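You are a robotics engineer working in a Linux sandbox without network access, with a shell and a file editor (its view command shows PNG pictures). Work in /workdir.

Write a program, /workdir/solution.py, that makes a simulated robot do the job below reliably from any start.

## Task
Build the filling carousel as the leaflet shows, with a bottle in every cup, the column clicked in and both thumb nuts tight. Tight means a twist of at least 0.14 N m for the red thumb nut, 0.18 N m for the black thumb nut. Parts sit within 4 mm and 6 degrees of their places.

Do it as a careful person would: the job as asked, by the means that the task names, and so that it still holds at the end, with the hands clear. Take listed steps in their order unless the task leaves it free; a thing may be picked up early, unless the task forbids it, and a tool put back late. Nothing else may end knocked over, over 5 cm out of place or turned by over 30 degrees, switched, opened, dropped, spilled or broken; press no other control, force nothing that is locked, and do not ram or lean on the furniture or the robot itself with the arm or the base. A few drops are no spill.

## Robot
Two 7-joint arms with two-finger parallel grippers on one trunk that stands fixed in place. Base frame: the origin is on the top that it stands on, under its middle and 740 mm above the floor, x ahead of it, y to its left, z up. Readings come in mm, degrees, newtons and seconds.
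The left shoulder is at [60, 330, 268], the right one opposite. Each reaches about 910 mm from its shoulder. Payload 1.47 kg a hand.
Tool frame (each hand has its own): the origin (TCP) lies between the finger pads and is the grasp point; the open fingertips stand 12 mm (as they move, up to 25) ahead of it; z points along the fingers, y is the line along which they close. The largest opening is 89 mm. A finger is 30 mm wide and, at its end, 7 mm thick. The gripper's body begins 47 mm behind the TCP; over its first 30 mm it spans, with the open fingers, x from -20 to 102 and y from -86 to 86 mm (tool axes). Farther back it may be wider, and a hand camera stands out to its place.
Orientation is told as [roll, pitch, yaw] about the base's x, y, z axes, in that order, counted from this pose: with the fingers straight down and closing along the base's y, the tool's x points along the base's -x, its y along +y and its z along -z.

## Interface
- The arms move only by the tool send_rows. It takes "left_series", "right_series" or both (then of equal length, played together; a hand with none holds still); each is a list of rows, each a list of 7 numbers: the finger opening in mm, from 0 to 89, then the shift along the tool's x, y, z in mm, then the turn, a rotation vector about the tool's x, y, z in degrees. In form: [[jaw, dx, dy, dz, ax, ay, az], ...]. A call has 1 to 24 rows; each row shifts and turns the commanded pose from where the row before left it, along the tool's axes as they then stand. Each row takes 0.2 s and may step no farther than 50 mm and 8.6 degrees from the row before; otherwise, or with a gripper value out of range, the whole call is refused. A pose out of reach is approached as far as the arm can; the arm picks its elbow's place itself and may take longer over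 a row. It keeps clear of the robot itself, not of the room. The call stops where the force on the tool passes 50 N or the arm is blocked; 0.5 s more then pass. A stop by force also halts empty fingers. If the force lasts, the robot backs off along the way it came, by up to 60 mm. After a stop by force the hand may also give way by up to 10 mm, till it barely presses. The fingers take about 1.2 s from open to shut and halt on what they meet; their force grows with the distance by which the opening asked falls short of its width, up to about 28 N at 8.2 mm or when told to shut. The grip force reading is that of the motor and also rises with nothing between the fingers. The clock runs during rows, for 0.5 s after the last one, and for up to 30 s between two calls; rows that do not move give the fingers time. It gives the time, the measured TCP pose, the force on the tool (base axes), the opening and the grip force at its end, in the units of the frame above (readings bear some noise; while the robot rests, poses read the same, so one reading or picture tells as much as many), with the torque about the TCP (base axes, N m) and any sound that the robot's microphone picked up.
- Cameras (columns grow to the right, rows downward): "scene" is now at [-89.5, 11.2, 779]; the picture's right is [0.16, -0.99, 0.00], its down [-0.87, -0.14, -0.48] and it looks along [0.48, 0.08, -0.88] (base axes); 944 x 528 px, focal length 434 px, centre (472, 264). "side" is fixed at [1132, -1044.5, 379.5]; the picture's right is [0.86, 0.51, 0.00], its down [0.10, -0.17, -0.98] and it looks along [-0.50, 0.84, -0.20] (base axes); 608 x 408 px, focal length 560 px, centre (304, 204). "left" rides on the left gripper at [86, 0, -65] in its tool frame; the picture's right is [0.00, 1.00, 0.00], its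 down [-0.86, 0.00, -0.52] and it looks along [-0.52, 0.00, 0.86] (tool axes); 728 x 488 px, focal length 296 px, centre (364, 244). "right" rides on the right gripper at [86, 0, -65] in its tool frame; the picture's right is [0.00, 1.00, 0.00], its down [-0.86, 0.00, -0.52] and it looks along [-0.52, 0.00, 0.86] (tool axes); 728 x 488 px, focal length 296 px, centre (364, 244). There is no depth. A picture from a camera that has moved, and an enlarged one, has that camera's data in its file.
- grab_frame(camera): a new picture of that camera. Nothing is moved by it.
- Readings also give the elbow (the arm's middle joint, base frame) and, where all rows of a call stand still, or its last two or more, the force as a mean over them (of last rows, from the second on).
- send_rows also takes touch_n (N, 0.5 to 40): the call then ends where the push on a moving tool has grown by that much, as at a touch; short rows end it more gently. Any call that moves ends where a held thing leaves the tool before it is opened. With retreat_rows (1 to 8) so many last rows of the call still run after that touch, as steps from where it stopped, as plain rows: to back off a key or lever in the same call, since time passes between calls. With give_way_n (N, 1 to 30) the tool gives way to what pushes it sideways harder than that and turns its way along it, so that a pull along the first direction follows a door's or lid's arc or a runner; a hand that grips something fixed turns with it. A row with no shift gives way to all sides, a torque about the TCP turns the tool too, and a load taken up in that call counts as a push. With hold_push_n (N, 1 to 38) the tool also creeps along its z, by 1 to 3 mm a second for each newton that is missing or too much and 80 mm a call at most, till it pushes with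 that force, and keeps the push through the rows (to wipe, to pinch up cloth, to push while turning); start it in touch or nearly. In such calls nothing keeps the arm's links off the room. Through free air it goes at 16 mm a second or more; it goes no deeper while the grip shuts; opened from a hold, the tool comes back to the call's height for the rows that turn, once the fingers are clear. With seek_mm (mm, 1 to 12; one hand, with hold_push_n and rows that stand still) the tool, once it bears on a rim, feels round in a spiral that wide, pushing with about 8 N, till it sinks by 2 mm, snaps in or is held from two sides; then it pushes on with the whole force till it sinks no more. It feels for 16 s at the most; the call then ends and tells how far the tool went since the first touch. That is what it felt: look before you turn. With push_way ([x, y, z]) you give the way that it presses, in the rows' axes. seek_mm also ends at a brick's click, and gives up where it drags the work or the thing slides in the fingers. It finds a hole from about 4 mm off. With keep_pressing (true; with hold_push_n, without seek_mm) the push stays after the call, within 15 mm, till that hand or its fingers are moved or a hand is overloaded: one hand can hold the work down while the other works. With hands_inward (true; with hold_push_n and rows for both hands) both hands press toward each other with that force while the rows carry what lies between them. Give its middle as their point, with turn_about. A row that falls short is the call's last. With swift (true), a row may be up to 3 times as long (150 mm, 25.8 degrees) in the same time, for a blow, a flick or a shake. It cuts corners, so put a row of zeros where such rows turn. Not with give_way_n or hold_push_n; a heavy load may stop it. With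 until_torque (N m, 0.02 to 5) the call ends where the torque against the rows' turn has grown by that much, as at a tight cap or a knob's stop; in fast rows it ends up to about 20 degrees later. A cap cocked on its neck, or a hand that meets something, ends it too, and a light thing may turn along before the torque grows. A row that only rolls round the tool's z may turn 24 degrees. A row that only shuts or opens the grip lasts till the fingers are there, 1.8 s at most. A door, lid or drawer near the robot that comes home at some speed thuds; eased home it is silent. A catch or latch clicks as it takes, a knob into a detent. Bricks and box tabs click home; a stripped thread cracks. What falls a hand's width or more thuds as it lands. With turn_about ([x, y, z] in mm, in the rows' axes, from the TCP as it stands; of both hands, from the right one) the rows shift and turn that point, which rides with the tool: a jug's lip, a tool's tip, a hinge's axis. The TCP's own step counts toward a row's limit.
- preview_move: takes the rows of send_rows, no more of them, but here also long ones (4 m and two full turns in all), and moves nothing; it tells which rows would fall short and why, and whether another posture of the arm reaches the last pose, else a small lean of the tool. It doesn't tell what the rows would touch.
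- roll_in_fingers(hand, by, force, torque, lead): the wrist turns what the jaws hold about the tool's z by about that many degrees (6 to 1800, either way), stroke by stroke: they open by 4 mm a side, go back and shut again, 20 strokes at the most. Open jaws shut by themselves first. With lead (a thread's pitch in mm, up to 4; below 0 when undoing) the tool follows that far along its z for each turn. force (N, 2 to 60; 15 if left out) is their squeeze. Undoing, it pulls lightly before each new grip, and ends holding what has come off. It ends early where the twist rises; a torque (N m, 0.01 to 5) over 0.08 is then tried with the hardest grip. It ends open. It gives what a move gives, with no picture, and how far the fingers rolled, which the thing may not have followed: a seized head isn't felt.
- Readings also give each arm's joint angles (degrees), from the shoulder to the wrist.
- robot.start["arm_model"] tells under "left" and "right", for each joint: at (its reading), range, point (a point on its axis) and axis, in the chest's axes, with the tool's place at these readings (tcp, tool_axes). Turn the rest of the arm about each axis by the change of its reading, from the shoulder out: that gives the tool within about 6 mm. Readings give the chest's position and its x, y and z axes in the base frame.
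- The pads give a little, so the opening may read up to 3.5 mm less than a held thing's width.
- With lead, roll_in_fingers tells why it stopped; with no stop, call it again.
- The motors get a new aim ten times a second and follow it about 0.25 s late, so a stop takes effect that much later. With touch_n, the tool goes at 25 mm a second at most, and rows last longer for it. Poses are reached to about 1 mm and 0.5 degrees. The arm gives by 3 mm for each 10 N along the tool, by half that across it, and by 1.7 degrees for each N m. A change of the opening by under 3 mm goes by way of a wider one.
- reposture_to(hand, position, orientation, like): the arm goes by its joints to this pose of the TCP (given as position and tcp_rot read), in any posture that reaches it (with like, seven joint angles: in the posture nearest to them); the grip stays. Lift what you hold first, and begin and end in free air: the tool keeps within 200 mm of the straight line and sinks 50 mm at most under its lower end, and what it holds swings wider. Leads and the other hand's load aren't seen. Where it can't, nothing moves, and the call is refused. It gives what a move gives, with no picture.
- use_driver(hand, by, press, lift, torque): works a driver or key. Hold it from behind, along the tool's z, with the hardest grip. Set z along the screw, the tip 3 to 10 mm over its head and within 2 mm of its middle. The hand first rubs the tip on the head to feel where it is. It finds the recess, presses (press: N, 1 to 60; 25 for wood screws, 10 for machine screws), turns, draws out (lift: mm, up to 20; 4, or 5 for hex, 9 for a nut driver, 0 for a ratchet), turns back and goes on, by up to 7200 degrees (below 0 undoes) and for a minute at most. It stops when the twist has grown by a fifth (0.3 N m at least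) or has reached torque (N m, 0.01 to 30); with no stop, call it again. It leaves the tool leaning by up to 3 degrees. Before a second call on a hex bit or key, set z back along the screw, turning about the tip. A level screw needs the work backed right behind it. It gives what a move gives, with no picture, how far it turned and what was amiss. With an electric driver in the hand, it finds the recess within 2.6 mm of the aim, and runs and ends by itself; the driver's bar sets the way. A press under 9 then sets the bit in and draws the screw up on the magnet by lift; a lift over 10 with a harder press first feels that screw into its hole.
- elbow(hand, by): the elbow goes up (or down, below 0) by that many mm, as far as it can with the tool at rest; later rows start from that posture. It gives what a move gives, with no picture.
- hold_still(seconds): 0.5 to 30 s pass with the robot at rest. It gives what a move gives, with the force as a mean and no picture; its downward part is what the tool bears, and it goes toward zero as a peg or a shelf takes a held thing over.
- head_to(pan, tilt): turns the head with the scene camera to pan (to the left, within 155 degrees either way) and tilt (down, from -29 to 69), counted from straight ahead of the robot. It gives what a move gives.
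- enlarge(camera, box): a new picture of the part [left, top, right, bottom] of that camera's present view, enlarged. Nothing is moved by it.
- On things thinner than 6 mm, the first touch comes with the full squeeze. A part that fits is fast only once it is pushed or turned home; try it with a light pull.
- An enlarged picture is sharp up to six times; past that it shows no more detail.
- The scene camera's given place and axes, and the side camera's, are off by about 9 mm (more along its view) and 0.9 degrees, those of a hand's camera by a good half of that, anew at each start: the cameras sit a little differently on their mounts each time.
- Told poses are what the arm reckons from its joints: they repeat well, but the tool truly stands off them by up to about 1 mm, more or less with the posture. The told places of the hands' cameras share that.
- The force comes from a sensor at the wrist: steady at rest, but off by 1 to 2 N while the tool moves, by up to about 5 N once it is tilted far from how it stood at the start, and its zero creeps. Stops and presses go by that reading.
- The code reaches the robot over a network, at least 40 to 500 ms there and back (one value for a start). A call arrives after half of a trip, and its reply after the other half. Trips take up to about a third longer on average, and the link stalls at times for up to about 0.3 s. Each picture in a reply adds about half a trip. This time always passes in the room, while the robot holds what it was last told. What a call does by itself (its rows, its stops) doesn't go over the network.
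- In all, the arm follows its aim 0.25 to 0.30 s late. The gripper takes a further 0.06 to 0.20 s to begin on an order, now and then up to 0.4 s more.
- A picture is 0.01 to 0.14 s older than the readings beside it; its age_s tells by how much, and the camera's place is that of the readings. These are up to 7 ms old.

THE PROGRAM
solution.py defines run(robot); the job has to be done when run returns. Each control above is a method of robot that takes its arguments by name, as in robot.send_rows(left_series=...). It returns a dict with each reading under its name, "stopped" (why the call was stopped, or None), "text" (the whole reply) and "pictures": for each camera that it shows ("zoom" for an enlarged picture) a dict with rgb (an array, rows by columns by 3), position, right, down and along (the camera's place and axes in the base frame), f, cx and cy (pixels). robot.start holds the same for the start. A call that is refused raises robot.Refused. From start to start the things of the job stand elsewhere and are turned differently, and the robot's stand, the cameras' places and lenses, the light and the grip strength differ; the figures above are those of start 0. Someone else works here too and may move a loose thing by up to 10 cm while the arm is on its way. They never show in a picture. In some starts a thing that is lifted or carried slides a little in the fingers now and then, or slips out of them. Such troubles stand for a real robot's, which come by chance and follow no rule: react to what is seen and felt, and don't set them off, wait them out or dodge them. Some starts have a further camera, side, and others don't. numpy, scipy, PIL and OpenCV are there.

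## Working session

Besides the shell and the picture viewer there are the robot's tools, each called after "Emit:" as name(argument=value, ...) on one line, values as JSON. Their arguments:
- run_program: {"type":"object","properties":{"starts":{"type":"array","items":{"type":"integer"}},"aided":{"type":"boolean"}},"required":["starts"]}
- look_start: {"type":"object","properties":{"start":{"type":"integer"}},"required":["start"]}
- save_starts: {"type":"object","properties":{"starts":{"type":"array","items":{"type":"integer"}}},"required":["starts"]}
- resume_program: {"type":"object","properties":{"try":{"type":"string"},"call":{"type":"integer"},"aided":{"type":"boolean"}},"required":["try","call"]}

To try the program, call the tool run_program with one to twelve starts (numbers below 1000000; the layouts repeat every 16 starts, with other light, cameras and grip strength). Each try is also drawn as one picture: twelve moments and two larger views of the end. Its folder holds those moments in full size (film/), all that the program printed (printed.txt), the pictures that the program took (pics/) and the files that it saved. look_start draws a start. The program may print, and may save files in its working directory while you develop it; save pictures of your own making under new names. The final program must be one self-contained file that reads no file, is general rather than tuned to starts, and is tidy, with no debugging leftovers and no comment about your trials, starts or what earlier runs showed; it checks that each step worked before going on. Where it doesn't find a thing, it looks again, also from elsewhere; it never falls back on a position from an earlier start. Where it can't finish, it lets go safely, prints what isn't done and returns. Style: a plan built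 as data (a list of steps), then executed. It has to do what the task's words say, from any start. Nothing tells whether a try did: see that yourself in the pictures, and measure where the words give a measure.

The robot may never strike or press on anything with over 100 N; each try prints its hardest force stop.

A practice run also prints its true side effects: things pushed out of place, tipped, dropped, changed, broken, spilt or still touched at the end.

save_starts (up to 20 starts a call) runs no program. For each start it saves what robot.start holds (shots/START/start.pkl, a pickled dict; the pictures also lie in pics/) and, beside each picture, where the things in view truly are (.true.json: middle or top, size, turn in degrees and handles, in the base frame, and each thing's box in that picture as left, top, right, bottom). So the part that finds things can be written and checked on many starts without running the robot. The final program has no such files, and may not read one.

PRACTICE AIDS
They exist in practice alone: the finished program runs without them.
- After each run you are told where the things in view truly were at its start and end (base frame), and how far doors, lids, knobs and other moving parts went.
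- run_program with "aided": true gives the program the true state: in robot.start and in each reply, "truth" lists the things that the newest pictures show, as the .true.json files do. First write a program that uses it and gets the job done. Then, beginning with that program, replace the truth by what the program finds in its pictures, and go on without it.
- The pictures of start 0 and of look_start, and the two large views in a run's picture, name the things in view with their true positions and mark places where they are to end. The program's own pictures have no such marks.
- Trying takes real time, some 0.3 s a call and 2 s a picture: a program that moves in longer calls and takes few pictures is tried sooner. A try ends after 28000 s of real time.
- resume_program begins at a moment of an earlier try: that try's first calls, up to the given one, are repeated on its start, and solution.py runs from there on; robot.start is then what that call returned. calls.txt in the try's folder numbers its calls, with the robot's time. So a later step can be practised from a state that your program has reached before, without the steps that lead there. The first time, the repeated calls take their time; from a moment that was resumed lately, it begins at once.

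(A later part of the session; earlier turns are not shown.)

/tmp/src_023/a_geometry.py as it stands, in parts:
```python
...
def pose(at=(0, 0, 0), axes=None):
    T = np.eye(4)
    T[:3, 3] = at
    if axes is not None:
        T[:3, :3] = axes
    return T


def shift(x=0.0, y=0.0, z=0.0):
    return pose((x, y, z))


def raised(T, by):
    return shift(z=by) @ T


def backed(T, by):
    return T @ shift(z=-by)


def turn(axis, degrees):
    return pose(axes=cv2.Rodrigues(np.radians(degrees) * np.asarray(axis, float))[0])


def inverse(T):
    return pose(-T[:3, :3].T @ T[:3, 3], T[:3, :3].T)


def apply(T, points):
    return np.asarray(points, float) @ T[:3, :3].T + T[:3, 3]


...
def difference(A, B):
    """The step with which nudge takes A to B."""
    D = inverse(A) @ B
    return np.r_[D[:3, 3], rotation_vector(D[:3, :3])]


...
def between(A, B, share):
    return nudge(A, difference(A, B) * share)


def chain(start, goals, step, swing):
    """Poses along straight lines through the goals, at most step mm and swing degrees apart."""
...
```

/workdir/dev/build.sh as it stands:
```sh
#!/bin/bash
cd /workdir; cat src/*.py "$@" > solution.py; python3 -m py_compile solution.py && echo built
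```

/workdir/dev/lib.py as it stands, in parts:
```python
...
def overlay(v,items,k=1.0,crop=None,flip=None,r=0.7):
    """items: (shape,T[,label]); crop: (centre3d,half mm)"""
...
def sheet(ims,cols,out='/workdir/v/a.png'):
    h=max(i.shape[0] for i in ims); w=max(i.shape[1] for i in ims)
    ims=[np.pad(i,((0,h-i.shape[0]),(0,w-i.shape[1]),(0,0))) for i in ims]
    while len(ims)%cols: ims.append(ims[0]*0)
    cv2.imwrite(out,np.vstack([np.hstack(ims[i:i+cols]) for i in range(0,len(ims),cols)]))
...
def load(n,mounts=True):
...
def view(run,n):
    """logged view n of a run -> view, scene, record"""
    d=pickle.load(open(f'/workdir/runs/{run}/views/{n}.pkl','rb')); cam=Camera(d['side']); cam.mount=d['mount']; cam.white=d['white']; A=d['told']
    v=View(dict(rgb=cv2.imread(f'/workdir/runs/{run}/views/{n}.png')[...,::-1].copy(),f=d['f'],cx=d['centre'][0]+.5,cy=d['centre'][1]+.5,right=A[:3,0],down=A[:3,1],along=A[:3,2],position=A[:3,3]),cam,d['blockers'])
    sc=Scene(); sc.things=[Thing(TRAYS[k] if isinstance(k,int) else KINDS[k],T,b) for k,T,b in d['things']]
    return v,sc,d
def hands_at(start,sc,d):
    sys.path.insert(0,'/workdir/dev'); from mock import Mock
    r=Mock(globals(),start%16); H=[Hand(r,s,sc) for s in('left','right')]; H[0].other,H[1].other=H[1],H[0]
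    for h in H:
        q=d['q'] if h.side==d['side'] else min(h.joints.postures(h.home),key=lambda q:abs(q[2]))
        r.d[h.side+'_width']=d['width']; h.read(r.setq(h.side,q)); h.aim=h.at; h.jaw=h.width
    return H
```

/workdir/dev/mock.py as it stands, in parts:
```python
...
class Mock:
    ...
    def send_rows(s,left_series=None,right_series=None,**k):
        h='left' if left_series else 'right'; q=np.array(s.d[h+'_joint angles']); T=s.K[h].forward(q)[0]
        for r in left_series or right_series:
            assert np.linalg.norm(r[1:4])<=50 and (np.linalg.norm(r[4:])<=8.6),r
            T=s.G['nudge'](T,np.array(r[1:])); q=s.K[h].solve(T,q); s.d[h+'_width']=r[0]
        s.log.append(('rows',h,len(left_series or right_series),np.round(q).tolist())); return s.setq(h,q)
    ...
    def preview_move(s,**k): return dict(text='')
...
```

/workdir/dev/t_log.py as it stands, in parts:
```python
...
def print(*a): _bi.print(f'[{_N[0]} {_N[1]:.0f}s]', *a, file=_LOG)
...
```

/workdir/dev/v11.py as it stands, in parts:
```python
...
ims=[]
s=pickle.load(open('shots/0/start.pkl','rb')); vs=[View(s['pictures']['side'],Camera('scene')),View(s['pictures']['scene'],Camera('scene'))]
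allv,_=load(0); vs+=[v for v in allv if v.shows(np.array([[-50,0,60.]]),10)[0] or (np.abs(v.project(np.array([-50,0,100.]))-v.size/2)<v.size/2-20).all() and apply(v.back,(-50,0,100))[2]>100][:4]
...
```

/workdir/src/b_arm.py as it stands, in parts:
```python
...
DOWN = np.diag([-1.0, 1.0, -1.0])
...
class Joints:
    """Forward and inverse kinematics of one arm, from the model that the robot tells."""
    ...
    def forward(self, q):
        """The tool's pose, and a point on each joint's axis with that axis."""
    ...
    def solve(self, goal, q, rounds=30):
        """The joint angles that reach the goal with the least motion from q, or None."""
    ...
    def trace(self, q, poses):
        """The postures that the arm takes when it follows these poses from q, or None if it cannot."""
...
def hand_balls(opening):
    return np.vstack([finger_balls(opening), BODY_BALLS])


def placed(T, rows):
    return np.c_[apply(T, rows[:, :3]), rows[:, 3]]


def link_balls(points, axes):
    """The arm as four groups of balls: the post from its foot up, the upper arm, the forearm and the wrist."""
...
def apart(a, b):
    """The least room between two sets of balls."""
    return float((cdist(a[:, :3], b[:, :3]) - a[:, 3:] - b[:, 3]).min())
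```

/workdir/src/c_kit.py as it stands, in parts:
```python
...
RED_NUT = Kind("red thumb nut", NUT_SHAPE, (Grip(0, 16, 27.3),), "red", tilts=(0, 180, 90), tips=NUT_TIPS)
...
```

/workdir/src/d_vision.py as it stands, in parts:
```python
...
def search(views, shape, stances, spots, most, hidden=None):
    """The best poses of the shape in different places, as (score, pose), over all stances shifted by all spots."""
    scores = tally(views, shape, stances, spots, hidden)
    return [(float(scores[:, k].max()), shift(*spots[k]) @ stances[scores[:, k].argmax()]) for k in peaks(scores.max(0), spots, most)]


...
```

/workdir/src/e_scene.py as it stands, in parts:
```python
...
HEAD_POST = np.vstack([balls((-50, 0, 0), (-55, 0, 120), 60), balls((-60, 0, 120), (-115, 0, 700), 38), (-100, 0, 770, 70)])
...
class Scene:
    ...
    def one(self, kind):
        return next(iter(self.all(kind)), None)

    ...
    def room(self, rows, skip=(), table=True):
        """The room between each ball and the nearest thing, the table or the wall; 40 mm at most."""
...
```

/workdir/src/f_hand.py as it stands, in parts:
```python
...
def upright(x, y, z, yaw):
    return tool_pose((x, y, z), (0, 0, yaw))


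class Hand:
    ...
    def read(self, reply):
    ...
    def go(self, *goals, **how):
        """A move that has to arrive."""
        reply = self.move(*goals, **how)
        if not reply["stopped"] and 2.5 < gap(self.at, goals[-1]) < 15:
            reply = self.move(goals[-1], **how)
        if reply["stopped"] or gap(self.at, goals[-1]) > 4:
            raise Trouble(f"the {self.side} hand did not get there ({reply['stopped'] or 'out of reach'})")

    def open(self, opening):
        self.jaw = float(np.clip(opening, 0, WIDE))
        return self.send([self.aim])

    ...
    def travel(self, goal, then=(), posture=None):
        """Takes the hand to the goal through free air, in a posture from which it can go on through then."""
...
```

```bash
cd /workdir; cat > /tmp/t3.py <<'EOF'
exec(open('/workdir/dev/lib.py').read())
ims=[]
for n in (105,108,135,142):
    v,sc,d=view('023_start16',n); H=hands_at(16,sc,d); h=H[1]; t=sc.one(RED_NUT)
    print(n,'q',d['q'],'at',d['at'][:3,3],'back',-d['at'][:3,2],'x',d['at'][:3,0],'w',d['width'])
    back=(inverse(d['at'])@t.pose@shift(z=8))[2,3]
    q=d['q']
    for s in np.linspace(0,back-5,6):
        q=h.joints.solve(backed(d['at'],-s),q); T,p,a=h.joints.forward(q); post,upper,fore,wrist=link_balls(p,a); tool=hand_balls(round(d['width'])); hand=placed(T,tool); gr=tool[(tool[:, 3] > 0) & (tool[:, 0] < 30)]
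        print('   ',round(s),q.round(),'hand-post %.0f grip-post2 %.0f wrist-post %.0f fore-post %.0f hand-upper %.0f wrist-upper %.0f hand-fore %.0f head %.0f'%(apart(hand,post),apart(placed(T,gr),post[2:]),apart(wrist,post),apart(fore,post),apart(hand,upper),apart(wrist,upper),apart(hand,fore),apart(np.vstack([upper,fore,wrist,hand]),HEAD_POST)),'scene %.0f'%sc.room(hand,[t]).min())
    ims.append(overlay(v,[(x.kind.shape,x.pose) for x in sc.things],0.7))
sheet(ims,2)
EOF
OMP_NUM_THREADS=1 python3 /tmp/t3.py
```

```text
105 q [  31.7  -15.7  -28.9  163.2   16.2   70.4 -157.8] at [ 183.2 -239.6   84.6] back [ 0.63 -0.32  0.71] x [-0.63  0.32  0.71] w 47.7
    0 [  32.  -16.  -29.  163.   16.   70. -158.] hand-post 57 grip-post2 57 wrist-post 117 fore-post 107 hand-upper 84 wrist-upper 119 hand-fore 74 head 199 scene 26
    19 [  33.  -15.  -28.  166.   18.   67. -159.] hand-post 49 grip-post2 49 wrist-post 103 fore-post 95 hand-upper 85 wrist-upper 105 hand-fore 75 head 200 scene 14
    38 [  34.  -13.  -28.  168.   21.   63. -160.] hand-post 41 grip-post2 41 wrist-post 90 fore-post 83 hand-upper 87 wrist-upper 92 hand-fore 76 head 200 scene 6
    56 [  36.  -11.  -27.  170.   24.   60. -162.] hand-post 33 grip-post2 33 wrist-post 78 fore-post 73 hand-upper 92 wrist-upper 80 hand-fore 77 head 201 scene 7
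    75 [  39.   -9.  -26.  172.   29.   56. -164.] hand-post 26 grip-post2 26 wrist-post 67 fore-post 65 hand-upper 99 wrist-upper 69 hand-fore 78 head 191 scene 5
    94 [  42.   -5.  -25.  173.   35.   53. -168.] hand-post 23 grip-post2 23 wrist-post 57 fore-post 59 hand-upper 107 wrist-upper 61 hand-fore 79 head 178 scene -8
108 q [  35.3  -12.2  -27.3  168.6   23.1   61.8 -160.2] at [ 157.4 -221.9   52.7] back [ 0.63 -0.33  0.71] x [-0.62  0.33  0.71] w 47.7
    0 [  35.  -12.  -27.  168.   23.   62. -160.] hand-post 41 grip-post2 41 wrist-post 87 fore-post 82 hand-upper 93 wrist-upper 89 hand-fore 77 head 200 scene 2
    10 [  36.  -11.  -27.  169.   25.   60. -161.] hand-post 37 grip-post2 37 wrist-post 81 fore-post 77 hand-upper 95 wrist-upper 83 hand-fore 77 head 201 scene 3
    20 [  38.  -10.  -27.  170.   27.   58. -163.] hand-post 33 grip-post2 33 wrist-post 75 fore-post 72 hand-upper 99 wrist-upper 77 hand-fore 78 head 198 scene 4
    29 [  39.   -8.  -26.  171.   30.   56. -164.] hand-post 30 grip-post2 30 wrist-post 70 fore-post 68 hand-upper 102 wrist-upper 72 hand-fore 78 head 191 scene 5
    39 [  40.   -6.  -25.  172.   33.   55. -166.] hand-post 28 grip-post2 28 wrist-post 65 fore-post 65 hand-upper 106 wrist-upper 67 hand-fore 78 head 184 scene -1
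    49 [  42.   -5.  -25.  172.   37.   53. -168.] hand-post 27 grip-post2 27 wrist-post 59 fore-post 62 hand-upper 110 wrist-upper 63 hand-fore 79 head 177 scene -8
135 q [  66.3  -67.4  -86.3  164.7  -34.    78.6 -108.1] at [ 180.2 -246.7   83.9] back [ 0.58 -0.41  0.7 ] x [-0.57  0.41  0.71] w 47.7
    0 [  66.  -67.  -86.  165.  -34.   79. -108.] hand-post 47 grip-post2 47 wrist-post 103 fore-post 100 hand-upper 80 wrist-upper 105 hand-fore 71 head 221 scene 37
    19 [  67.  -66.  -89.  167.  -37.   75. -108.] hand-post 38 grip-post2 38 wrist-post 89 fore-post 89 hand-upper 84 wrist-upper 91 hand-fore 72 head 221 scene 27
    37 [  68.  -65.  -93.  169.  -39.   72. -108.] hand-post 31 grip-post2 31 wrist-post 77 fore-post 78 hand-upper 90 wrist-upper 79 hand-fore 74 head 222 scene 17
    56 [  69.  -64.  -97.  171.  -43.   68. -107.] hand-post 26 grip-post2 26 wrist-post 66 fore-post 69 hand-upper 98 wrist-upper 68 hand-fore 75 head 209 scene 14
    75 [  71.  -62. -102.  173.  -46.   64. -107.] hand-post 21 grip-post2 21 wrist-post 54 fore-post 60 hand-upper 107 wrist-upper 59 hand-fore 76 head 196 scene 5
    93 [  75.  -60. -107.  174.  -50.   59. -106.] hand-post 20 grip-post2 20 wrist-post 43 fore-post 51 hand-upper 118 wrist-upper 51 hand-fore 77 head 181 scene -8
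142 q [  67.7  -66.5  -85.9  164.3  -33.2   77.6 -108.3] at [ 183.6 -244.1   84.7] back [ 0.58 -0.41  0.71] x [-0.58  0.41  0.71] w 47.1
    0 [  68.  -66.  -86.  164.  -33.   78. -108.] hand-post 51 grip-post2 51 wrist-post 105 fore-post 102 hand-upper 83 wrist-upper 107 hand-fore 71 head 222 scene 34
    19 [  68.  -65.  -89.  167.  -36.   74. -108.] hand-post 42 grip-post2 42 wrist-post 91 fore-post 90 hand-upper 87 wrist-upper 93 hand-fore 73 head 223 scene 25
    38 [  69.  -64.  -92.  169.  -39.   71. -108.] hand-post 36 grip-post2 36 wrist-post 79 fore-post 80 hand-upper 93 wrist-upper 81 hand-fore 74 head 222 scene 14
    57 [  71.  -63.  -96.  171.  -42.   67. -107.] hand-post 30 grip-post2 30 wrist-post 68 fore-post 70 hand-upper 101 wrist-upper 70 hand-fore 75 head 209 scene 10
    76 [  73.  -61. -101.  172.  -45.   62. -107.] hand-post 26 grip-post2 26 wrist-post 55 fore-post 62 hand-upper 110 wrist-upper 60 hand-fore 77 head 195 scene 4
    95 [  77.  -59. -107.  174.  -49.   57. -106.] hand-post 25 grip-post2 25 wrist-post 44 fore-post 53 hand-upper 121 wrist-upper 53 hand-fore 78 head 181 scene -9
```

View /workdir/v/a.png

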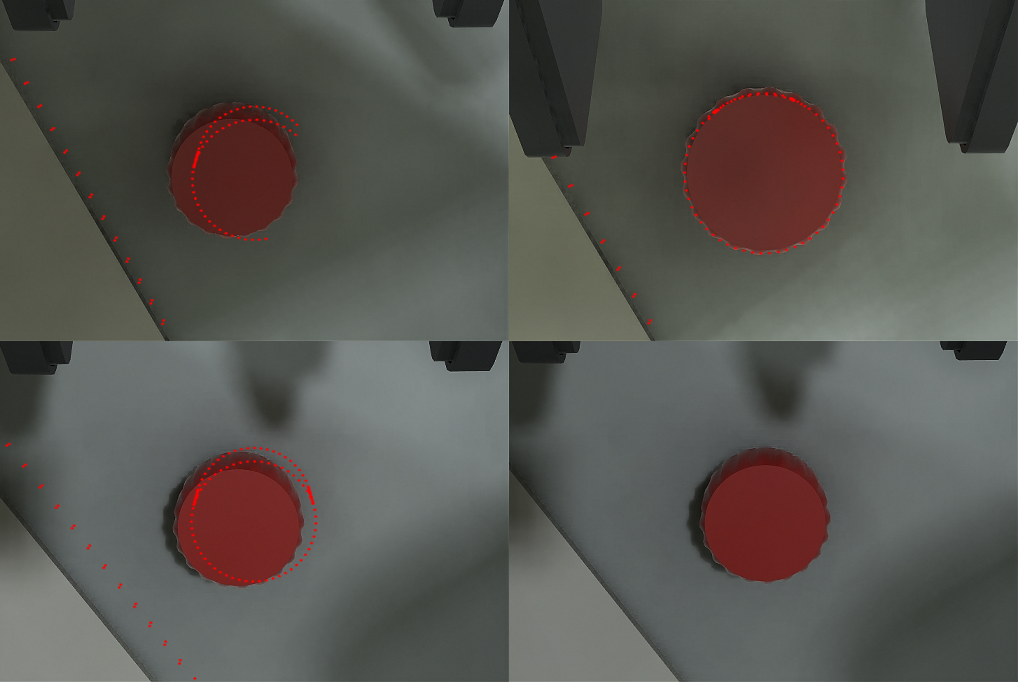

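```bash
cd /workdir; cat > /tmp/x.py <<'EOF'

def run(robot):
    import re
    scene = Scene()
    s0 = robot.start
    print(sorted(s0))
    def pv(jaw, n=24, d=4.0):
        t = robot.preview_move(right_series=[[jaw, 0, 0, d, 0, 0, 0]] * n)['text']
        return t[:330]
    print('q', s0['right_joint angles'], s0['right_elbow'])
    for jaw in (47.3, 34.0, 0.0):
        print(jaw, pv(jaw))
    r = robot.send_rows(right_series=[[34.0, 0, 0, 0, 0, 0, 0]])
    print('now 34', pv(34.0))
    r = robot.send_rows(right_series=[[47.3, 0, 0, 0, 0, 0, 0]])
    for k in range(5):
        r = robot.elbow(hand='right', by=40)
        print('elbow', r['right_joint angles'], r['right_elbow'], r['stopped'], pv(47.3))
EOF
dev/build.sh /tmp/x.py
```

```text
built
```

Emit:
resume_program(try="023_start16", call=135, aided=true)

```text
start 16: the program ran to its end; ended at 219 s after 16 calls; force stops 0; side effects: none; picture: runs/024_start16/film.png
truly, at the start (base frame, mm): carousel base middle [433.0, 65.0, 30.0], turned 91.0 degrees; thrust ring middle [370.0, -327.0, 16.0], turned 90.0 degrees; turntable middle [500.0, -277.0, 27.0], turned 90.0 degrees; index pin middle [600.0, -5.0, 22.0], turned -101.0 degrees; ruled bottle middle [217.0, 322.0, 40.0], turned 30.0 degrees; ruled bottle middle [566.0, 155.0, 40.0], turned -87.0 degrees; ruled bottle middle [391.0, 226.0, 44.0], turned -135.0 degrees; ruled bottle middle [448.0, 476.0, 40.0], turned 46.0 degrees; ruled bottle middle [547.0, 498.0, 40.0], turned 58.0 degrees; ruled bottle middle [199.0, 501.0, 40.0], turned 78.0 degrees; spacer tube middle [478.0, -157.0, 39.0], turned 4.0 degrees; funnel arm middle [552.0, 359.0, 27.0], turned -4.0 degrees; collar funnel middle [567.0, 273.0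, 33.0], turned -107.0 degrees; strainer middle [450.0, 359.0, 13.0], turned -109.0 degrees; dust lid middle [352.0, 488.0, 13.0], turned 67.0 degrees; square column middle [300.0, -247.0, 22.0], turned -70.0 degrees
truly, at the end (base frame, mm): carousel base middle [433.0, 65.0, 30.0], turned 91.0 degrees; thrust ring middle [433.0, 34.0, 17.0], turned 85.0 degrees; turntable middle [433.0, 33.0, 34.0], turned 91.0 degrees; index pin middle [600.0, -5.0, 22.0], turned -101.0 degrees; ruled bottle middle [217.0, 322.0, 40.0], turned 30.0 degrees; ruled bottle middle [566.0, 155.0, 40.0], turned -87.0 degrees; ruled bottle middle [391.0, 226.0, 44.0], turned -135.0 degrees; ruled bottle middle [448.0, 476.0, 40.0], turned 46.0 degrees; ruled bottle middle [547.0, 498.0, 40.0], turned 58.0 degrees; ruled bottle middle [199.0, 501.0, 40.0], turned 78.0 degrees; spacer tube middle [478.0, -157.0, 39.0], turned 4.0 degrees; funnel arm middle [552.0, 359.0, 27.0], turned -4.0 degrees; collar funnel middle [567.0, 273.0, 33.0], turned -107.0 degrees; strainer middle [450.0, 359.0, 13.0], turned -109.0 degrees; dust lid middle [352.0, 488.0, 13.0], turned 67.0 degrees; square column middle [300.0, -247.0, 22.0], turned -80.0 degrees
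0, 6.0, 11.0] degrees about the base axes)
0.0 right hand would fall short: row 12, 13, 14, 15, 16, 17, 18, 19, 20, 21, 22, 23, 24 (row 12: the arm would meet the robot's body; short by 4.0 mm and 0.0 degrees; no clear posture reaches the last pose from here; it does with the tool turned by [-9.0, 6.0, 11.0] degrees about the base axes)
now 34 right hand would fall short: row 13, 14, 15, 16, 17, 18, 19, 20, 21, 22, 23, 24 (row 13: the arm would meet the robot's body; short by 4.0 mm and 0.0 degrees; no clear posture reaches the last pose from here; it does with the tool turned by [-9.0, 6.0, 11.0] degrees about the base axes)
elbow [66.0, -66.0, -85.9, 164.8, -33.0, 77.9, -109.1] [-0.0, -594.3, 391.0] None right hand would fall short: row 12, 13, 14, 15, 16, 17, 18, 19, 20, 21, 22, 23, 24 (row 12: the arm would meet the robot's body; short by 4.0 mm and 0.0 degrees; no clear posture reaches the last pose from here; it does with the tool turned by [-9.0, 6.0, 11.0] degrees about the base axes)
elbow [65.2, -59.9, -83.6, 165.4, -28.5, 74.8, -113.7] [2.1, -579.1, 419.9] None right hand would fall short: row 12, 13, 14, 15, 16, 17, 18, 19, 20, 21, 22, 23, 24 (row 12: the arm would meet the robot's body; short by 4.0 mm and 0.0 degrees; no clear posture reaches the last pose from here; it does with the tool turned by [-9.0, 6.0, 11.0] degrees about the base axes)
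elbow [63.1, -50.5, -78.9, 166.2, -20.4, 70.8, -121.5] [7.0, -549.1, 462.0] None right hand would fall short: row 12, 13, 14, 15, 16, 17, 18, 19, 20, 21, 22, 23, 24 (row 12: the arm would meet the robot's body; short by 4.0 mm and 0.0 degrees; no clear posture reaches the last pose from here; it does with the tool turned by [-9.0, 6.0, 11.0] degrees about the base axes)
elbow [63.0, -50.5, -78.9, 166.2, -20.5, 70.8, -121.5] [6.2, -548.9, 462.0] None right hand would fall short: row 12, 13, 14, 15, 16, 17, 18, 19, 20, 21, 22, 23, 24 (row 12: the arm would meet the robot's body; short by 4.0 mm and 0.0 degrees; no clear posture reaches the last pose from here; it does with the tool turned by [-9.0, 6.0, 11.0] degrees about the base axes)
elbow [63.0, -50.5, -78.9, 166.2, -20.5, 70.8, -121.5] [6.2, -548.9, 462.0] None right hand would fall short: row 12, 13, 14, 15, 16, 17, 18, 19, 20, 21, 22, 23, 24 (row 12: the arm would meet the robot's body; short by 4.0 mm and 0.0 degrees; no clear posture reaches the last pose from here; it does with the tool turned by [-9.0, 6.0, 11.0] degrees about the base axes)
```

```bash
cd /workdir; cat > /tmp/x.py <<'EOF'

def run(robot):
    import pickle
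    scene = Scene()
    left, right = hands = Hand(robot, "left", scene), Hand(robot, "right", scene)
    left.other, right.other = right, left
    h = right; rng = np.random.default_rng(0); res = []
    h.go(raised(h.at, 100))
    for jaw in (34, 58):
      for side, yaw in ((1, 0), (-1, 180)):
        h.travel(upright(380, -300, 200, yaw)); h.open(jaw)
        for k in range(130 if jaw == 34 else 50):
            phi = rng.uniform(-40, 95); z = rng.choice([10, 10, 55]); lean = rng.uniform(15, 62); psi = phi + rng.uniform(-95, 95)
            R = turn(Z, psi) @ turn(Y, lean) @ turn(Z, 0 if side > 0 else 180) @ pose(axes=DOWN)
            out = apply(turn(Z, phi), X)
            P = [shift(*(np.array([60, -330, z]) + out * r)) @ R for r in 200 - 5.0 * np.arange(24)]
            rows = [[float(jaw), *map(float, difference(A, B))] for A, B in zip([h.at, *P], P)]
            try: t = robot.preview_move(right_series=rows)['text']
            except robot.Refused as e: t = 'REF ' + str(e)
            res.append((jaw, side, phi, z, lean, psi, P, t, h.q))
    pickle.dump(res, open('res.pkl', 'wb'))
EOF
dev/build.sh /tmp/x.py
```

```text
built
```

Emit:
run_program(starts=[0], aided=true)

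```text
start 0: the program ran to its end; ended at 43 s after 374 calls; force stops 0; side effects: none; picture: runs/025_start0/film.png
truly, at the start (base frame, mm): carousel base middle [433.0, 65.0, 30.0], turned 91.0 degrees; thrust ring middle [370.0, -327.0, 16.0], turned 90.0 degrees; turntable middle [500.0, -277.0, 27.0], turned 90.0 degrees; index pin middle [600.0, -5.0, 22.0], turned -101.0 degrees; ruled bottle middle [217.0, 322.0, 40.0], turned 30.0 degrees; ruled bottle middle [566.0, 155.0, 40.0], turned -87.0 degrees; ruled bottle middle [391.0, 226.0, 44.0], turned -135.0 degrees; ruled bottle middle [448.0, 476.0, 40.0], turned 46.0 degrees; ruled bottle middle [547.0, 498.0, 40.0], turned 58.0 degrees; ruled bottle middle [199.0, 501.0, 40.0], turned 78.0 degrees; spacer tube middle [478.0, -157.0, 39.0], turned 4.0 degrees; funnel arm middle [552.0, 359.0, 27.0], turned -4.0 degrees; collar funnel middle [567.0, 273.0, 33.0], turned -107.0 degrees; strainer middle [450.0, 359.0, 13.0], turned -109.0 degrees; dust lid middle [352.0, 488.0, 13.0], turned 67.0 degrees; square column middle [300.0, -247.0, 22.0], turned -70.0 degrees
truly, at the end (base frame, mm): carousel base middle [433.0, 65.0, 30.0], turned 91.0 degrees; thrust ring middle [370.0, -327.0, 16.0], turned 90.0 degrees; turntable middle [500.0, -277.0, 27.0], turned 90.0 degrees; index pin middle [600.0, -5.0, 22.0], turned -101.0 degrees; ruled bottle middle [217.0, 322.0, 40.0], turned 30.0 degrees; ruled bottle middle [566.0, 155.0, 40.0], turned -87.0 degrees; ruled bottle middle [391.0, 226.0, 44.0], turned -135.0 degrees; ruled bottle middle [448.0, 476.0, 40.0], turned 46.0 degrees; ruled bottle middle [547.0, 498.0, 40.0], turned 58.0 degrees; ruled bottle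 middle [199.0, 501.0, 40.0], turned 78.0 degrees; spacer tube middle [478.0, -157.0, 39.0], turned 4.0 degrees; funnel arm middle [552.0, 359.0, 27.0], turned -4.0 degrees; collar funnel middle [567.0, 273.0, 33.0], turned -107.0 degrees; strainer middle [450.0, 359.0, 13.0], turned -109.0 degrees; dust lid middle [352.0, 488.0, 13.0], turned 67.0 degrees; square column middle [300.0, -247.0, 22.0], turned -70.0 degrees
```

```bash
cd /workdir; cat > /tmp/t4.py <<'EOF'
exec(open('/workdir/dev/lib.py').read())
import re
res=pickle.load(open('runs/025_start0/res.pkl','rb')); out=[]
from collections import Counter
print(Counter(re.sub(r'[-\d.]+','',r[7].split('(',1)[-1])[:70] for r in res).most_common(12))
J=Joints(pickle.load(open('shots/0/start.pkl','rb')),'right')
for jaw,side,phi,z,lean,psi,P,t,q in res:
    m=re.search(r'\(row (\d+): the arm would meet the robot.s body; short by ([\d.]+) mm and ([\d.]+)',t)
    if not m or int(m[1])<2 or float(m[3])>0.5: continue
    k=int(m[1])-1; T=between(P[k],P[k-1],min(float(m[2])/5,1)); tool=hand_balls(jaw); H=placed(T,tool)
    d=np.hypot(H[:,0]-60,H[:,1]+330)-H[:,3]; i=d.argmin()
    qs=J.trace(q,chain(J.forward(q)[0],[P[0],T],20,6)); terms=''
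    if qs:
        _,p,a=J.forward(qs[-1]); post,upper,fore,wrist=link_balls(p,a); terms='w-p %.0f f-p %.0f h-u %.0f head %.0f'%(apart(wrist,post),apart(fore,post),apart(H,upper),apart(np.vstack([upper,fore,wrist,H]),HEAD_POST))
    out.append((d[i],jaw,side,phi,z,lean,psi-phi,tool[i],H[i,2],terms,T,'no clear' in t))
pickle.dump(out,open('/tmp/bd.pkl','wb'))
print(len(out))
for o in sorted(out,key=lambda o:o[0])[::max(1,len(out)//75)]: print('%.1f jaw %d s %d phi %.0f z %d lean %.0f psi %.0f'%o[:7],o[7].round(),round(o[8]),o[9],o[11])
EOF
OMP_NUM_THREADS=1 python3 /tmp/t4.py
```

```text
[("row : the arm would meet the robot's body; short by  mm and  degrees; ", 289), ('every row is in reach', 49), ('row : joint ,  at its end ( is at the shoulder); short by  mm and  deg', 13), ('row : joint  at its end ( is at the shoulder); short by  mm and  degre', 9)]
278
46.7 jaw 58 s -1 phi 53 z 10 lean 47 psi 52 [-14. -42.  11.   2.] 12 w-p 79 f-p 82 h-u 112 head 52 True
51.2 jaw 34 s 1 phi 52 z 10 lean 32 psi 14 [ 90.   6. -72.  21.] 119  True
51.6 jaw 34 s 1 phi 67 z 10 lean 25 psi 11 [ 90.   6. -72.  21.] 114  True
51.9 jaw 34 s 1 phi 74 z 55 lean 38 psi -5 [ 90.  -6. -72.  21.] 167  True
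52.9 jaw 58 s 1 phi 75 z 10 lean 29 psi -44 [ 90.  -6. -72.  21.] 116  True
53.8 jaw 58 s 1 phi 45 z 55 lean 26 psi 11 [ 90.   6. -72.  21.] 159 w-p 62 f-p 61 h-u 59 head 181 True
54.1 jaw 34 s 1 phi 80 z 10 lean 38 psi -51 [ 90.  -6. -72.  21.] 122  True
54.4 jaw 34 s 1 phi 58 z 10 lean 19 psi -28 [ 90.  -6. -72.  21.] 107  True
54.5 jaw 34 s 1 phi 64 z 10 lean 19 psi -21 [ 90.  -6. -72.  21.] 108  True
55.3 jaw 34 s 1 phi 77 z 55 lean 18 psi -23 [ 90.  -6. -72.  21.] 151  True
55.9 jaw 34 s -1 phi 74 z 10 lean 19 psi -10 [ -46.    6. -108.   30.] 127  True
56.1 jaw 58 s -1 phi -21 z 10 lean 53 psi -49 [-14.  34.  20.   2.] 9 w-p 97 f-p 114 h-u 128 head 206 True
56.3 jaw 58 s -1 phi 11 z 10 lean 48 psi -35 [-14.  34.  20.   2.] 7 w-p 95 f-p 101 h-u 121 head 242 True
57.0 jaw 34 s -1 phi 18 z 10 lean 44 psi -23 [-14.  22.  23.   2.] 3 w-p 89 f-p 88 h-u 115 head 252 True
57.1 jaw 34 s -1 phi 6 z 10 lean 41 psi 21 [-14. -22.  23.   2.] 1 w-p 81 f-p 77 h-u 108 head 249 True
57.4 jaw 34 s -1 phi 21 z 10 lean 54 psi 50 [-14. -30.  14.   2.] 13 w-p 94 f-p 110 h-u 127 head 131 True
58.0 jaw 34 s -1 phi 71 z 10 lean 45 psi -55 [-14.  30.  14.   2.] 9 w-p 78 f-p 79 h-u 111 head 170 True
58.3 jaw 34 s -1 phi 9 z 10 lean 46 psi 41 [-14. -22.  23.   2.] 4 w-p 87 f-p 95 h-u 116 head 243 True
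58.8 jaw 34 s -1 phi 56 z 10 lean 22 psi 47 [ -46.   -6. -108.   30.] 127  True
59.1 jaw 34 s 1 phi -38 z 10 lean 49 psi 41 [14. 22. 23.  2.] 5 w-p 93 f-p 114 h-u 94 head 238 True
60.0 jaw 34 s 1 phi 36 z 10 lean 27 psi -49 [ 90.  -6. -72.  21.] 115  True
60.5 jaw 34 s 1 phi 38 z 55 lean 40 psi 4 [ 90.   6. -72.  21.] 168  True
61.0 jaw 34 s 1 phi -16 z 10 lean 47 psi -26 [ 14. -22.  23.   2.] 4 w-p 98 f-p 107 h-u 93 head 215 True
61.4 jaw 34 s 1 phi -22 z 10 lean 30 psi 41 [ 90.   6. -72.  21.] 117 w-p 55 f-p 62 h-u 99 head 214 True
61.8 jaw 58 s 1 phi 36 z 55 lean 21 psi 27 [ 90.   6. -72.  21.] 154  True
62.1 jaw 34 s 1 phi 67 z 55 lean 30 psi 56 [ 90.   6. -72.  21.] 162  True
62.4 jaw 58 s 1 phi 28 z 10 lean 33 psi -46 [ 90.  -6. -72.  21.] 119  True
62.9 jaw 34 s -1 phi -21 z 10 lean 16 psi -13 [ -46.    6. -108.   30.] 126  True
63.3 jaw 34 s 1 phi 59 z 55 lean 37 psi -41 [ 90.  -6. -72.  21.] 167 w-p 75 f-p 68 h-u 59 head 183 True
63.5 jaw 34 s -1 phi -18 z 10 lean 16 psi -24 [ -46.    6. -108.   30.] 127  True
63.7 jaw 34 s 1 phi -23 z 10 lean 45 psi 22 [ 90.   6. -72.  21.] 125 w-p 100 f-p 111 h-u 94 head 238 True
65.2 jaw 34 s -1 phi 45 z 55 lean 24 psi 73 [ -5. -44. -38.  14.] 91  True
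65.4 jaw 34 s 1 phi 9 z 10 lean 19 psi 29 [ 90.   6. -72.  21.] 107  True
65.8 jaw 58 s -1 phi 27 z 10 lean 31 psi -29 [-14.  34.  20.   2.] 0  True
66.3 jaw 58 s -1 phi 70 z 10 lean 27 psi 68 [ -5. -56. -41.  14.] 49  True
67.4 jaw 58 s -1 phi -39 z 55 lean 33 psi -75 [ -5.  56. -41.  14.] 92  True
67.9 jaw 34 s 1 phi 71 z 55 lean 37 psi 62 [ 90.   6. -72.  21.] 167  True
68.4 jaw 34 s 1 phi -21 z 10 lean 49 psi -63 [ 14. -30.  14.   2.] 11 w-p 84 f-p 91 h-u 100 head 198 True
68.6 jaw 34 s 1 phi 81 z 55 lean 48 psi -33 [ 14. -22.  23.   2.] 50  True
68.7 jaw 34 s -1 phi 23 z 10 lean 50 psi 66 [-14. -30.  14.   2.] 11 w-p 82 f-p 87 h-u 120 head 135 True
69.1 jaw 34 s 1 phi 77 z 55 lean 48 psi -39 [ 14. -22.  23.   2.] 50  True
69.4 jaw 34 s 1 phi 80 z 55 lean 45 psi -27 [ 90.  -6. -72.  21.] 169  True
70.1 jaw 34 s 1 phi 72 z 10 lean 26 psi 72 [  5.  44. -38.  14.] 46  True
70.5 jaw 34 s -1 phi 67 z 55 lean 27 psi 43 [-14. -30.  14.   2.] 48  True
70.8 jaw 34 s 1 phi 45 z 55 lean 36 psi 86 [  5.  44. -38.  14.] 88  True
71.3 jaw 58 s -1 phi 10 z 55 lean 15 psi 74 [ -5. -56. -41.  14.] 96  True
71.9 jaw 34 s 1 phi 40 z 10 lean 33 psi 74 [  5.  44. -38.  14.] 44  True
72.4 jaw 34 s 1 phi -23 z 10 lean 28 psi -59 [ 90.  -6. -72.  21.] 116  True
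72.7 jaw 34 s 1 phi 61 z 55 lean 55 psi -48 [ 14. -30.  14.   2.] 58 w-p 111 f-p 122 h-u 75 head 187 True
73.1 jaw 58 s 1 phi -29 z 55 lean 20 psi 68 [  5.  56. -41.  14.] 95  True
73.7 jaw 34 s 1 phi -5 z 10 lean 48 psi 65 [14. 30. 14.  2.] 11  True
74.1 jaw 34 s 1 phi 30 z 55 lean 17 psi -58 [ 90.  -6. -72.  21.] 150  True
74.3 jaw 58 s -1 phi 82 z 10 lean 43 psi -77 [ -5.  56. -41.  14.] 43 w-p 67 f-p 65 h-u 121 head 132 True
75.6 jaw 58 s 1 phi -18 z 55 lean 33 psi -93 [  5. -56. -41.  14.] 92  True
75.8 jaw 58 s 1 phi 29 z 55 lean 26 psi 62 [  5.  56. -41.  14.] 94  True
76.6 jaw 34 s -1 phi -15 z 55 lean 33 psi -72 [ -5.  44. -38.  14.] 89  True
77.0 jaw 34 s 1 phi 53 z 55 lean 47 psi -21 [ 14. -22.  23.   2.] 49  True
77.3 jaw 34 s 1 phi 60 z 10 lean 55 psi -69 [ 14. -30.  14.   2.] 13 w-p 93 f-p 107 h-u 108 head 189 True
77.5 jaw 58 s -1 phi -20 z 55 lean 16 psi 82 [ -5. -56. -41.  14.] 96  True
78.0 jaw 58 s -1 phi 25 z 55 lean 42 psi -77 [ -5.  56. -41.  14.] 89 w-p 65 f-p 58 h-u 93 head 203 True
78.1 jaw 58 s -1 phi 78 z 10 lean 44 psi -89 [ -5.  56. -41.  14.] 43  True
78.3 jaw 34 s -1 phi 63 z 10 lean 55 psi -70 [ -5.  44. -38.  14.] 36 w-p 92 f-p 105 h-u 132 head 184 True
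78.6 jaw 34 s -1 phi 30 z 55 lean 46 psi -48 [-14.  30.  14.   2.] 55 w-p 101 f-p 95 h-u 98 head 223 True
78.7 jaw 34 s -1 phi 45 z 10 lean 27 psi -55 [-14.  30.  14.   2.] 3  True
79.3 jaw 58 s -1 phi -11 z 55 lean 21 psi 56 [ -5. -56. -41.  14.] 95  True
79.9 jaw 34 s 1 phi 27 z 55 lean 40 psi 54 [ 90.   6. -72.  21.] 168  True
80.1 jaw 58 s -1 phi 54 z 55 lean 54 psi -33 [-14.  34.  20.   2.] 54 w-p 128 f-p 141 h-u 123 head 168 True
80.9 jaw 34 s 1 phi 16 z 10 lean 48 psi 82 [  5.  44. -38.  14.] 39  True
81.4 jaw 34 s -1 phi 89 z 55 lean 58 psi 84 [ -5. -44. -38.  14.] 79 w-p 89 f-p 100 h-u 106 head 74 True
81.8 jaw 34 s -1 phi 50 z 10 lean 35 psi -69 [ -5.  44. -38.  14.] 44  True
82.1 jaw 34 s 1 phi -9 z 10 lean 44 psi -79 [  5. -44. -38.  14.] 40 w-p 68 f-p 68 h-u 116 head 198 True
82.3 jaw 58 s -1 phi -16 z 55 lean 21 psi -37 [ -46.    6. -108.   30.] 172  True
82.4 jaw 34 s -1 phi -19 z 55 lean 26 psi -9 [ -46.    6. -108.   30.] 172  True
82.6 jaw 58 s -1 phi -1 z 10 lean 16 psi -70 [ -5.  56. -41.  14.] 51  True
82.9 jaw 34 s 1 phi 14 z 55 lean 59 psi -77 [  5. -44. -38.  14.] 79 w-p 97 f-p 107 h-u 85 head 209 True
83.0 jaw 34 s 1 phi -3 z 55 lean 59 psi -71 [  5. -44. -38.  14.] 78 w-p 101 f-p 115 h-u 82 head 202 True
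83.1 jaw 34 s -1 phi -10 z 55 lean 59 psi -16 [-14.  22.  23.   2.] 55 w-p 139 f-p 159 h-u 134 head 242 True
83.3 jaw 34 s -1 phi -36 z 10 lean 51 psi -92 [ -5.  44. -38.  14.] 37 w-p 70 f-p 72 h-u 128 head 184 True
83.4 jaw 34 s -1 phi -14 z 55 lean 47 psi 49 [-14. -30.  14.   2.] 55 w-p 108 f-p 110 h-u 104 head 236 True
83.6 jaw 34 s -1 phi -3 z 10 lean 16 psi -60 [ -5.  44. -38.  14.] 48  True
83.8 jaw 34 s -1 phi 8 z 55 lean 58 psi 48 [-14. -30.  14.   2.] 59 w-p 124 f-p 137 h-u 124 head 156 True
83.9 jaw 58 s -1 phi -5 z 55 lean 56 psi -34 [-14.  34.  20.   2.] 55 w-p 135 f-p 147 h-u 129 head 228 True
84.2 jaw 58 s 1 phi 9 z 55 lean 55 psi -6 [ 14. -30.  20.   2.] 55 w-p 129 f-p 146 h-u 79 head 264 True
84.5 jaw 34 s 1 phi -28 z 10 lean 34 psi 71 [  5.  44. -38.  14.] 44  True
84.8 jaw 34 s -1 phi -3 z 55 lean 59 psi -28 [-14.  22.  23.   2.] 55 w-p 139 f-p 158 h-u 135 head 240 True
85.1 jaw 34 s 1 phi 3 z 10 lean 24 psi 72 [  5.  44. -38.  14.] 46  True
85.6 jaw 34 s -1 phi 27 z 10 lean 24 psi 82 [ -5. -44. -38.  14.] 46  True
86.5 jaw 34 s 1 phi -24 z 55 lean 49 psi 81 [  5.  44. -38.  14.] 83  True
87.7 jaw 34 s -1 phi -24 z 10 lean 46 psi -94 [ -5.  44. -38.  14.] 40 w-p 54 f-p 56 h-u 126 head 192 True
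88.7 jaw 34 s 1 phi 15 z 10 lean 58 psi -87 [  5. -44. -38.  14.] 34 w-p 93 f-p 101 h-u 124 head 218 True
91.5 jaw 34 s 1 phi 33 z 10 lean 34 psi -95 [  5. -44. -38.  14.] 44  True
92.6 jaw 34 s 1 phi 0 z 10 lean 35 psi -90 [  5. -44. -38.  14.] 44  True
100.6 jaw 34 s -1 phi 4 z 10 lean 22 psi 93 [ -5. -44. -56.  14.] 63  True
```

```bash
cd /workdir; cat > /tmp/t5.py <<'EOF'
import pickle,numpy as np
from scipy.optimize import least_squares
np.set_printoptions(precision=1,suppress=True,linewidth=170)
out=[o for o in pickle.load(open('/tmp/bd.pkl','rb')) if o[11]]
T=np.array([o[10] for o in out]); jaw=np.array([o[1] for o in out],float); print(len(T))
def f(p,K,M):
    S=p[:5*K].reshape(K,5); post=p[5*K:].reshape(M,2)
    C=np.concatenate([np.stack([np.broadcast_to(S[:,0],(len(T),K)),s*(S[:,1]+S[:,4]/20*(jaw[:,None]-34)/2),np.broadcast_to(S[:,2],(len(T),K))],-1) for s in(1,-1)],1)
    W=np.einsum('nij,nkj->nki',T[:,:3,:3],C)+T[:,None,:3,3]
    r=np.hypot(W[...,0]-60,W[...,1]+330)
    d=np.hypot(r[...,None],W[...,2:]-post[:,0])-post[:,1]-np.tile(S[:,3],2)[:,None]
    return d.reshape(len(T),-1).min(1)
rng=np.random.default_rng(0); best=[]
for it in range(60):
    K=rng.integers(3,6); M=rng.integers(2,5)
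    S=np.array([(0,22,10,20,20),(0,35,-40,35,10),(0,0,-110,50,0),(80,0,-70,20,0),(0,25,-75,40,0)],float)[:K]+rng.normal(0,8,(K,5))
    post=np.c_[np.linspace(40,170,M)+rng.normal(0,15,M),np.full(M,65)]; p0=np.r_[S.ravel(),post.ravel()]
    r=least_squares(lambda p:np.r_[f(p,K,M),0.02*(p-p0)],p0,loss='soft_l1',f_scale=1.5,max_nfev=60)
    e=f(r.x,K,M); best.append((np.abs(e).mean(),np.percentile(np.abs(e),95),K,M,r.x))
for b in sorted(best,key=lambda b:b[0])[:3]: print(b[:4]); print(b[4][:5*b[2]].reshape(-1,5),b[4][5*b[2]:].reshape(-1,2))
EOF
OMP_NUM_THREADS=1 python3 /tmp/t5.py
```

```text
278
(np.float64(3.582394080575155), np.float64(8.869604671365089), np.int64(5), np.int64(2))
[[ -2.3  20.6  27.5  23.2  24. ]
 [ -1.5  54.5 -37.3  24.3   2.8]
 [  0.3  -1.7 -97.3  73.9 -26.9]
 [ 83.   -9.1 -51.2  14.5  27.8]
 [  0.9  67.8 -53.2  20.    9.9]] [[ 59.7  65.6]
 [125.4  61.5]]
(np.float64(3.6681045284876816), np.float64(9.02398593967116), np.int64(5), np.int64(3))
[[  -3.3   23.9   28.3   18.    26.4]
 [   1.4    6.2  -22.8   40.    10.4]
 [   1.2   -5.1 -110.9   52.4   -2.1]
 [  83.8    5.2  -58.8   14.7  -14.7]
 [  -0.1   60.5  -49.7   21.2    7.4]] [[ 65.6  70.6]
 [ 97.4  42.7]
 [128.6  65.5]]
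(np.float64(3.6765584999602163), np.float64(10.096394265903033), np.int64(5), np.int64(3))
[[ -2.8  20.3  23.7  30.4  23.8]
 [ -0.5  57.9 -48.9  32.4   7.6]
 [-13.8   6.4 -93.9  62.9   0.9]
 [ 85.3  10.5 -51.4  16.8  -2. ]
 [  2.9  15.3 -75.   45.3 -10.3]] [[ 62.9  61. ]
 [126.8  57.1]
 [188.   63.2]]
```

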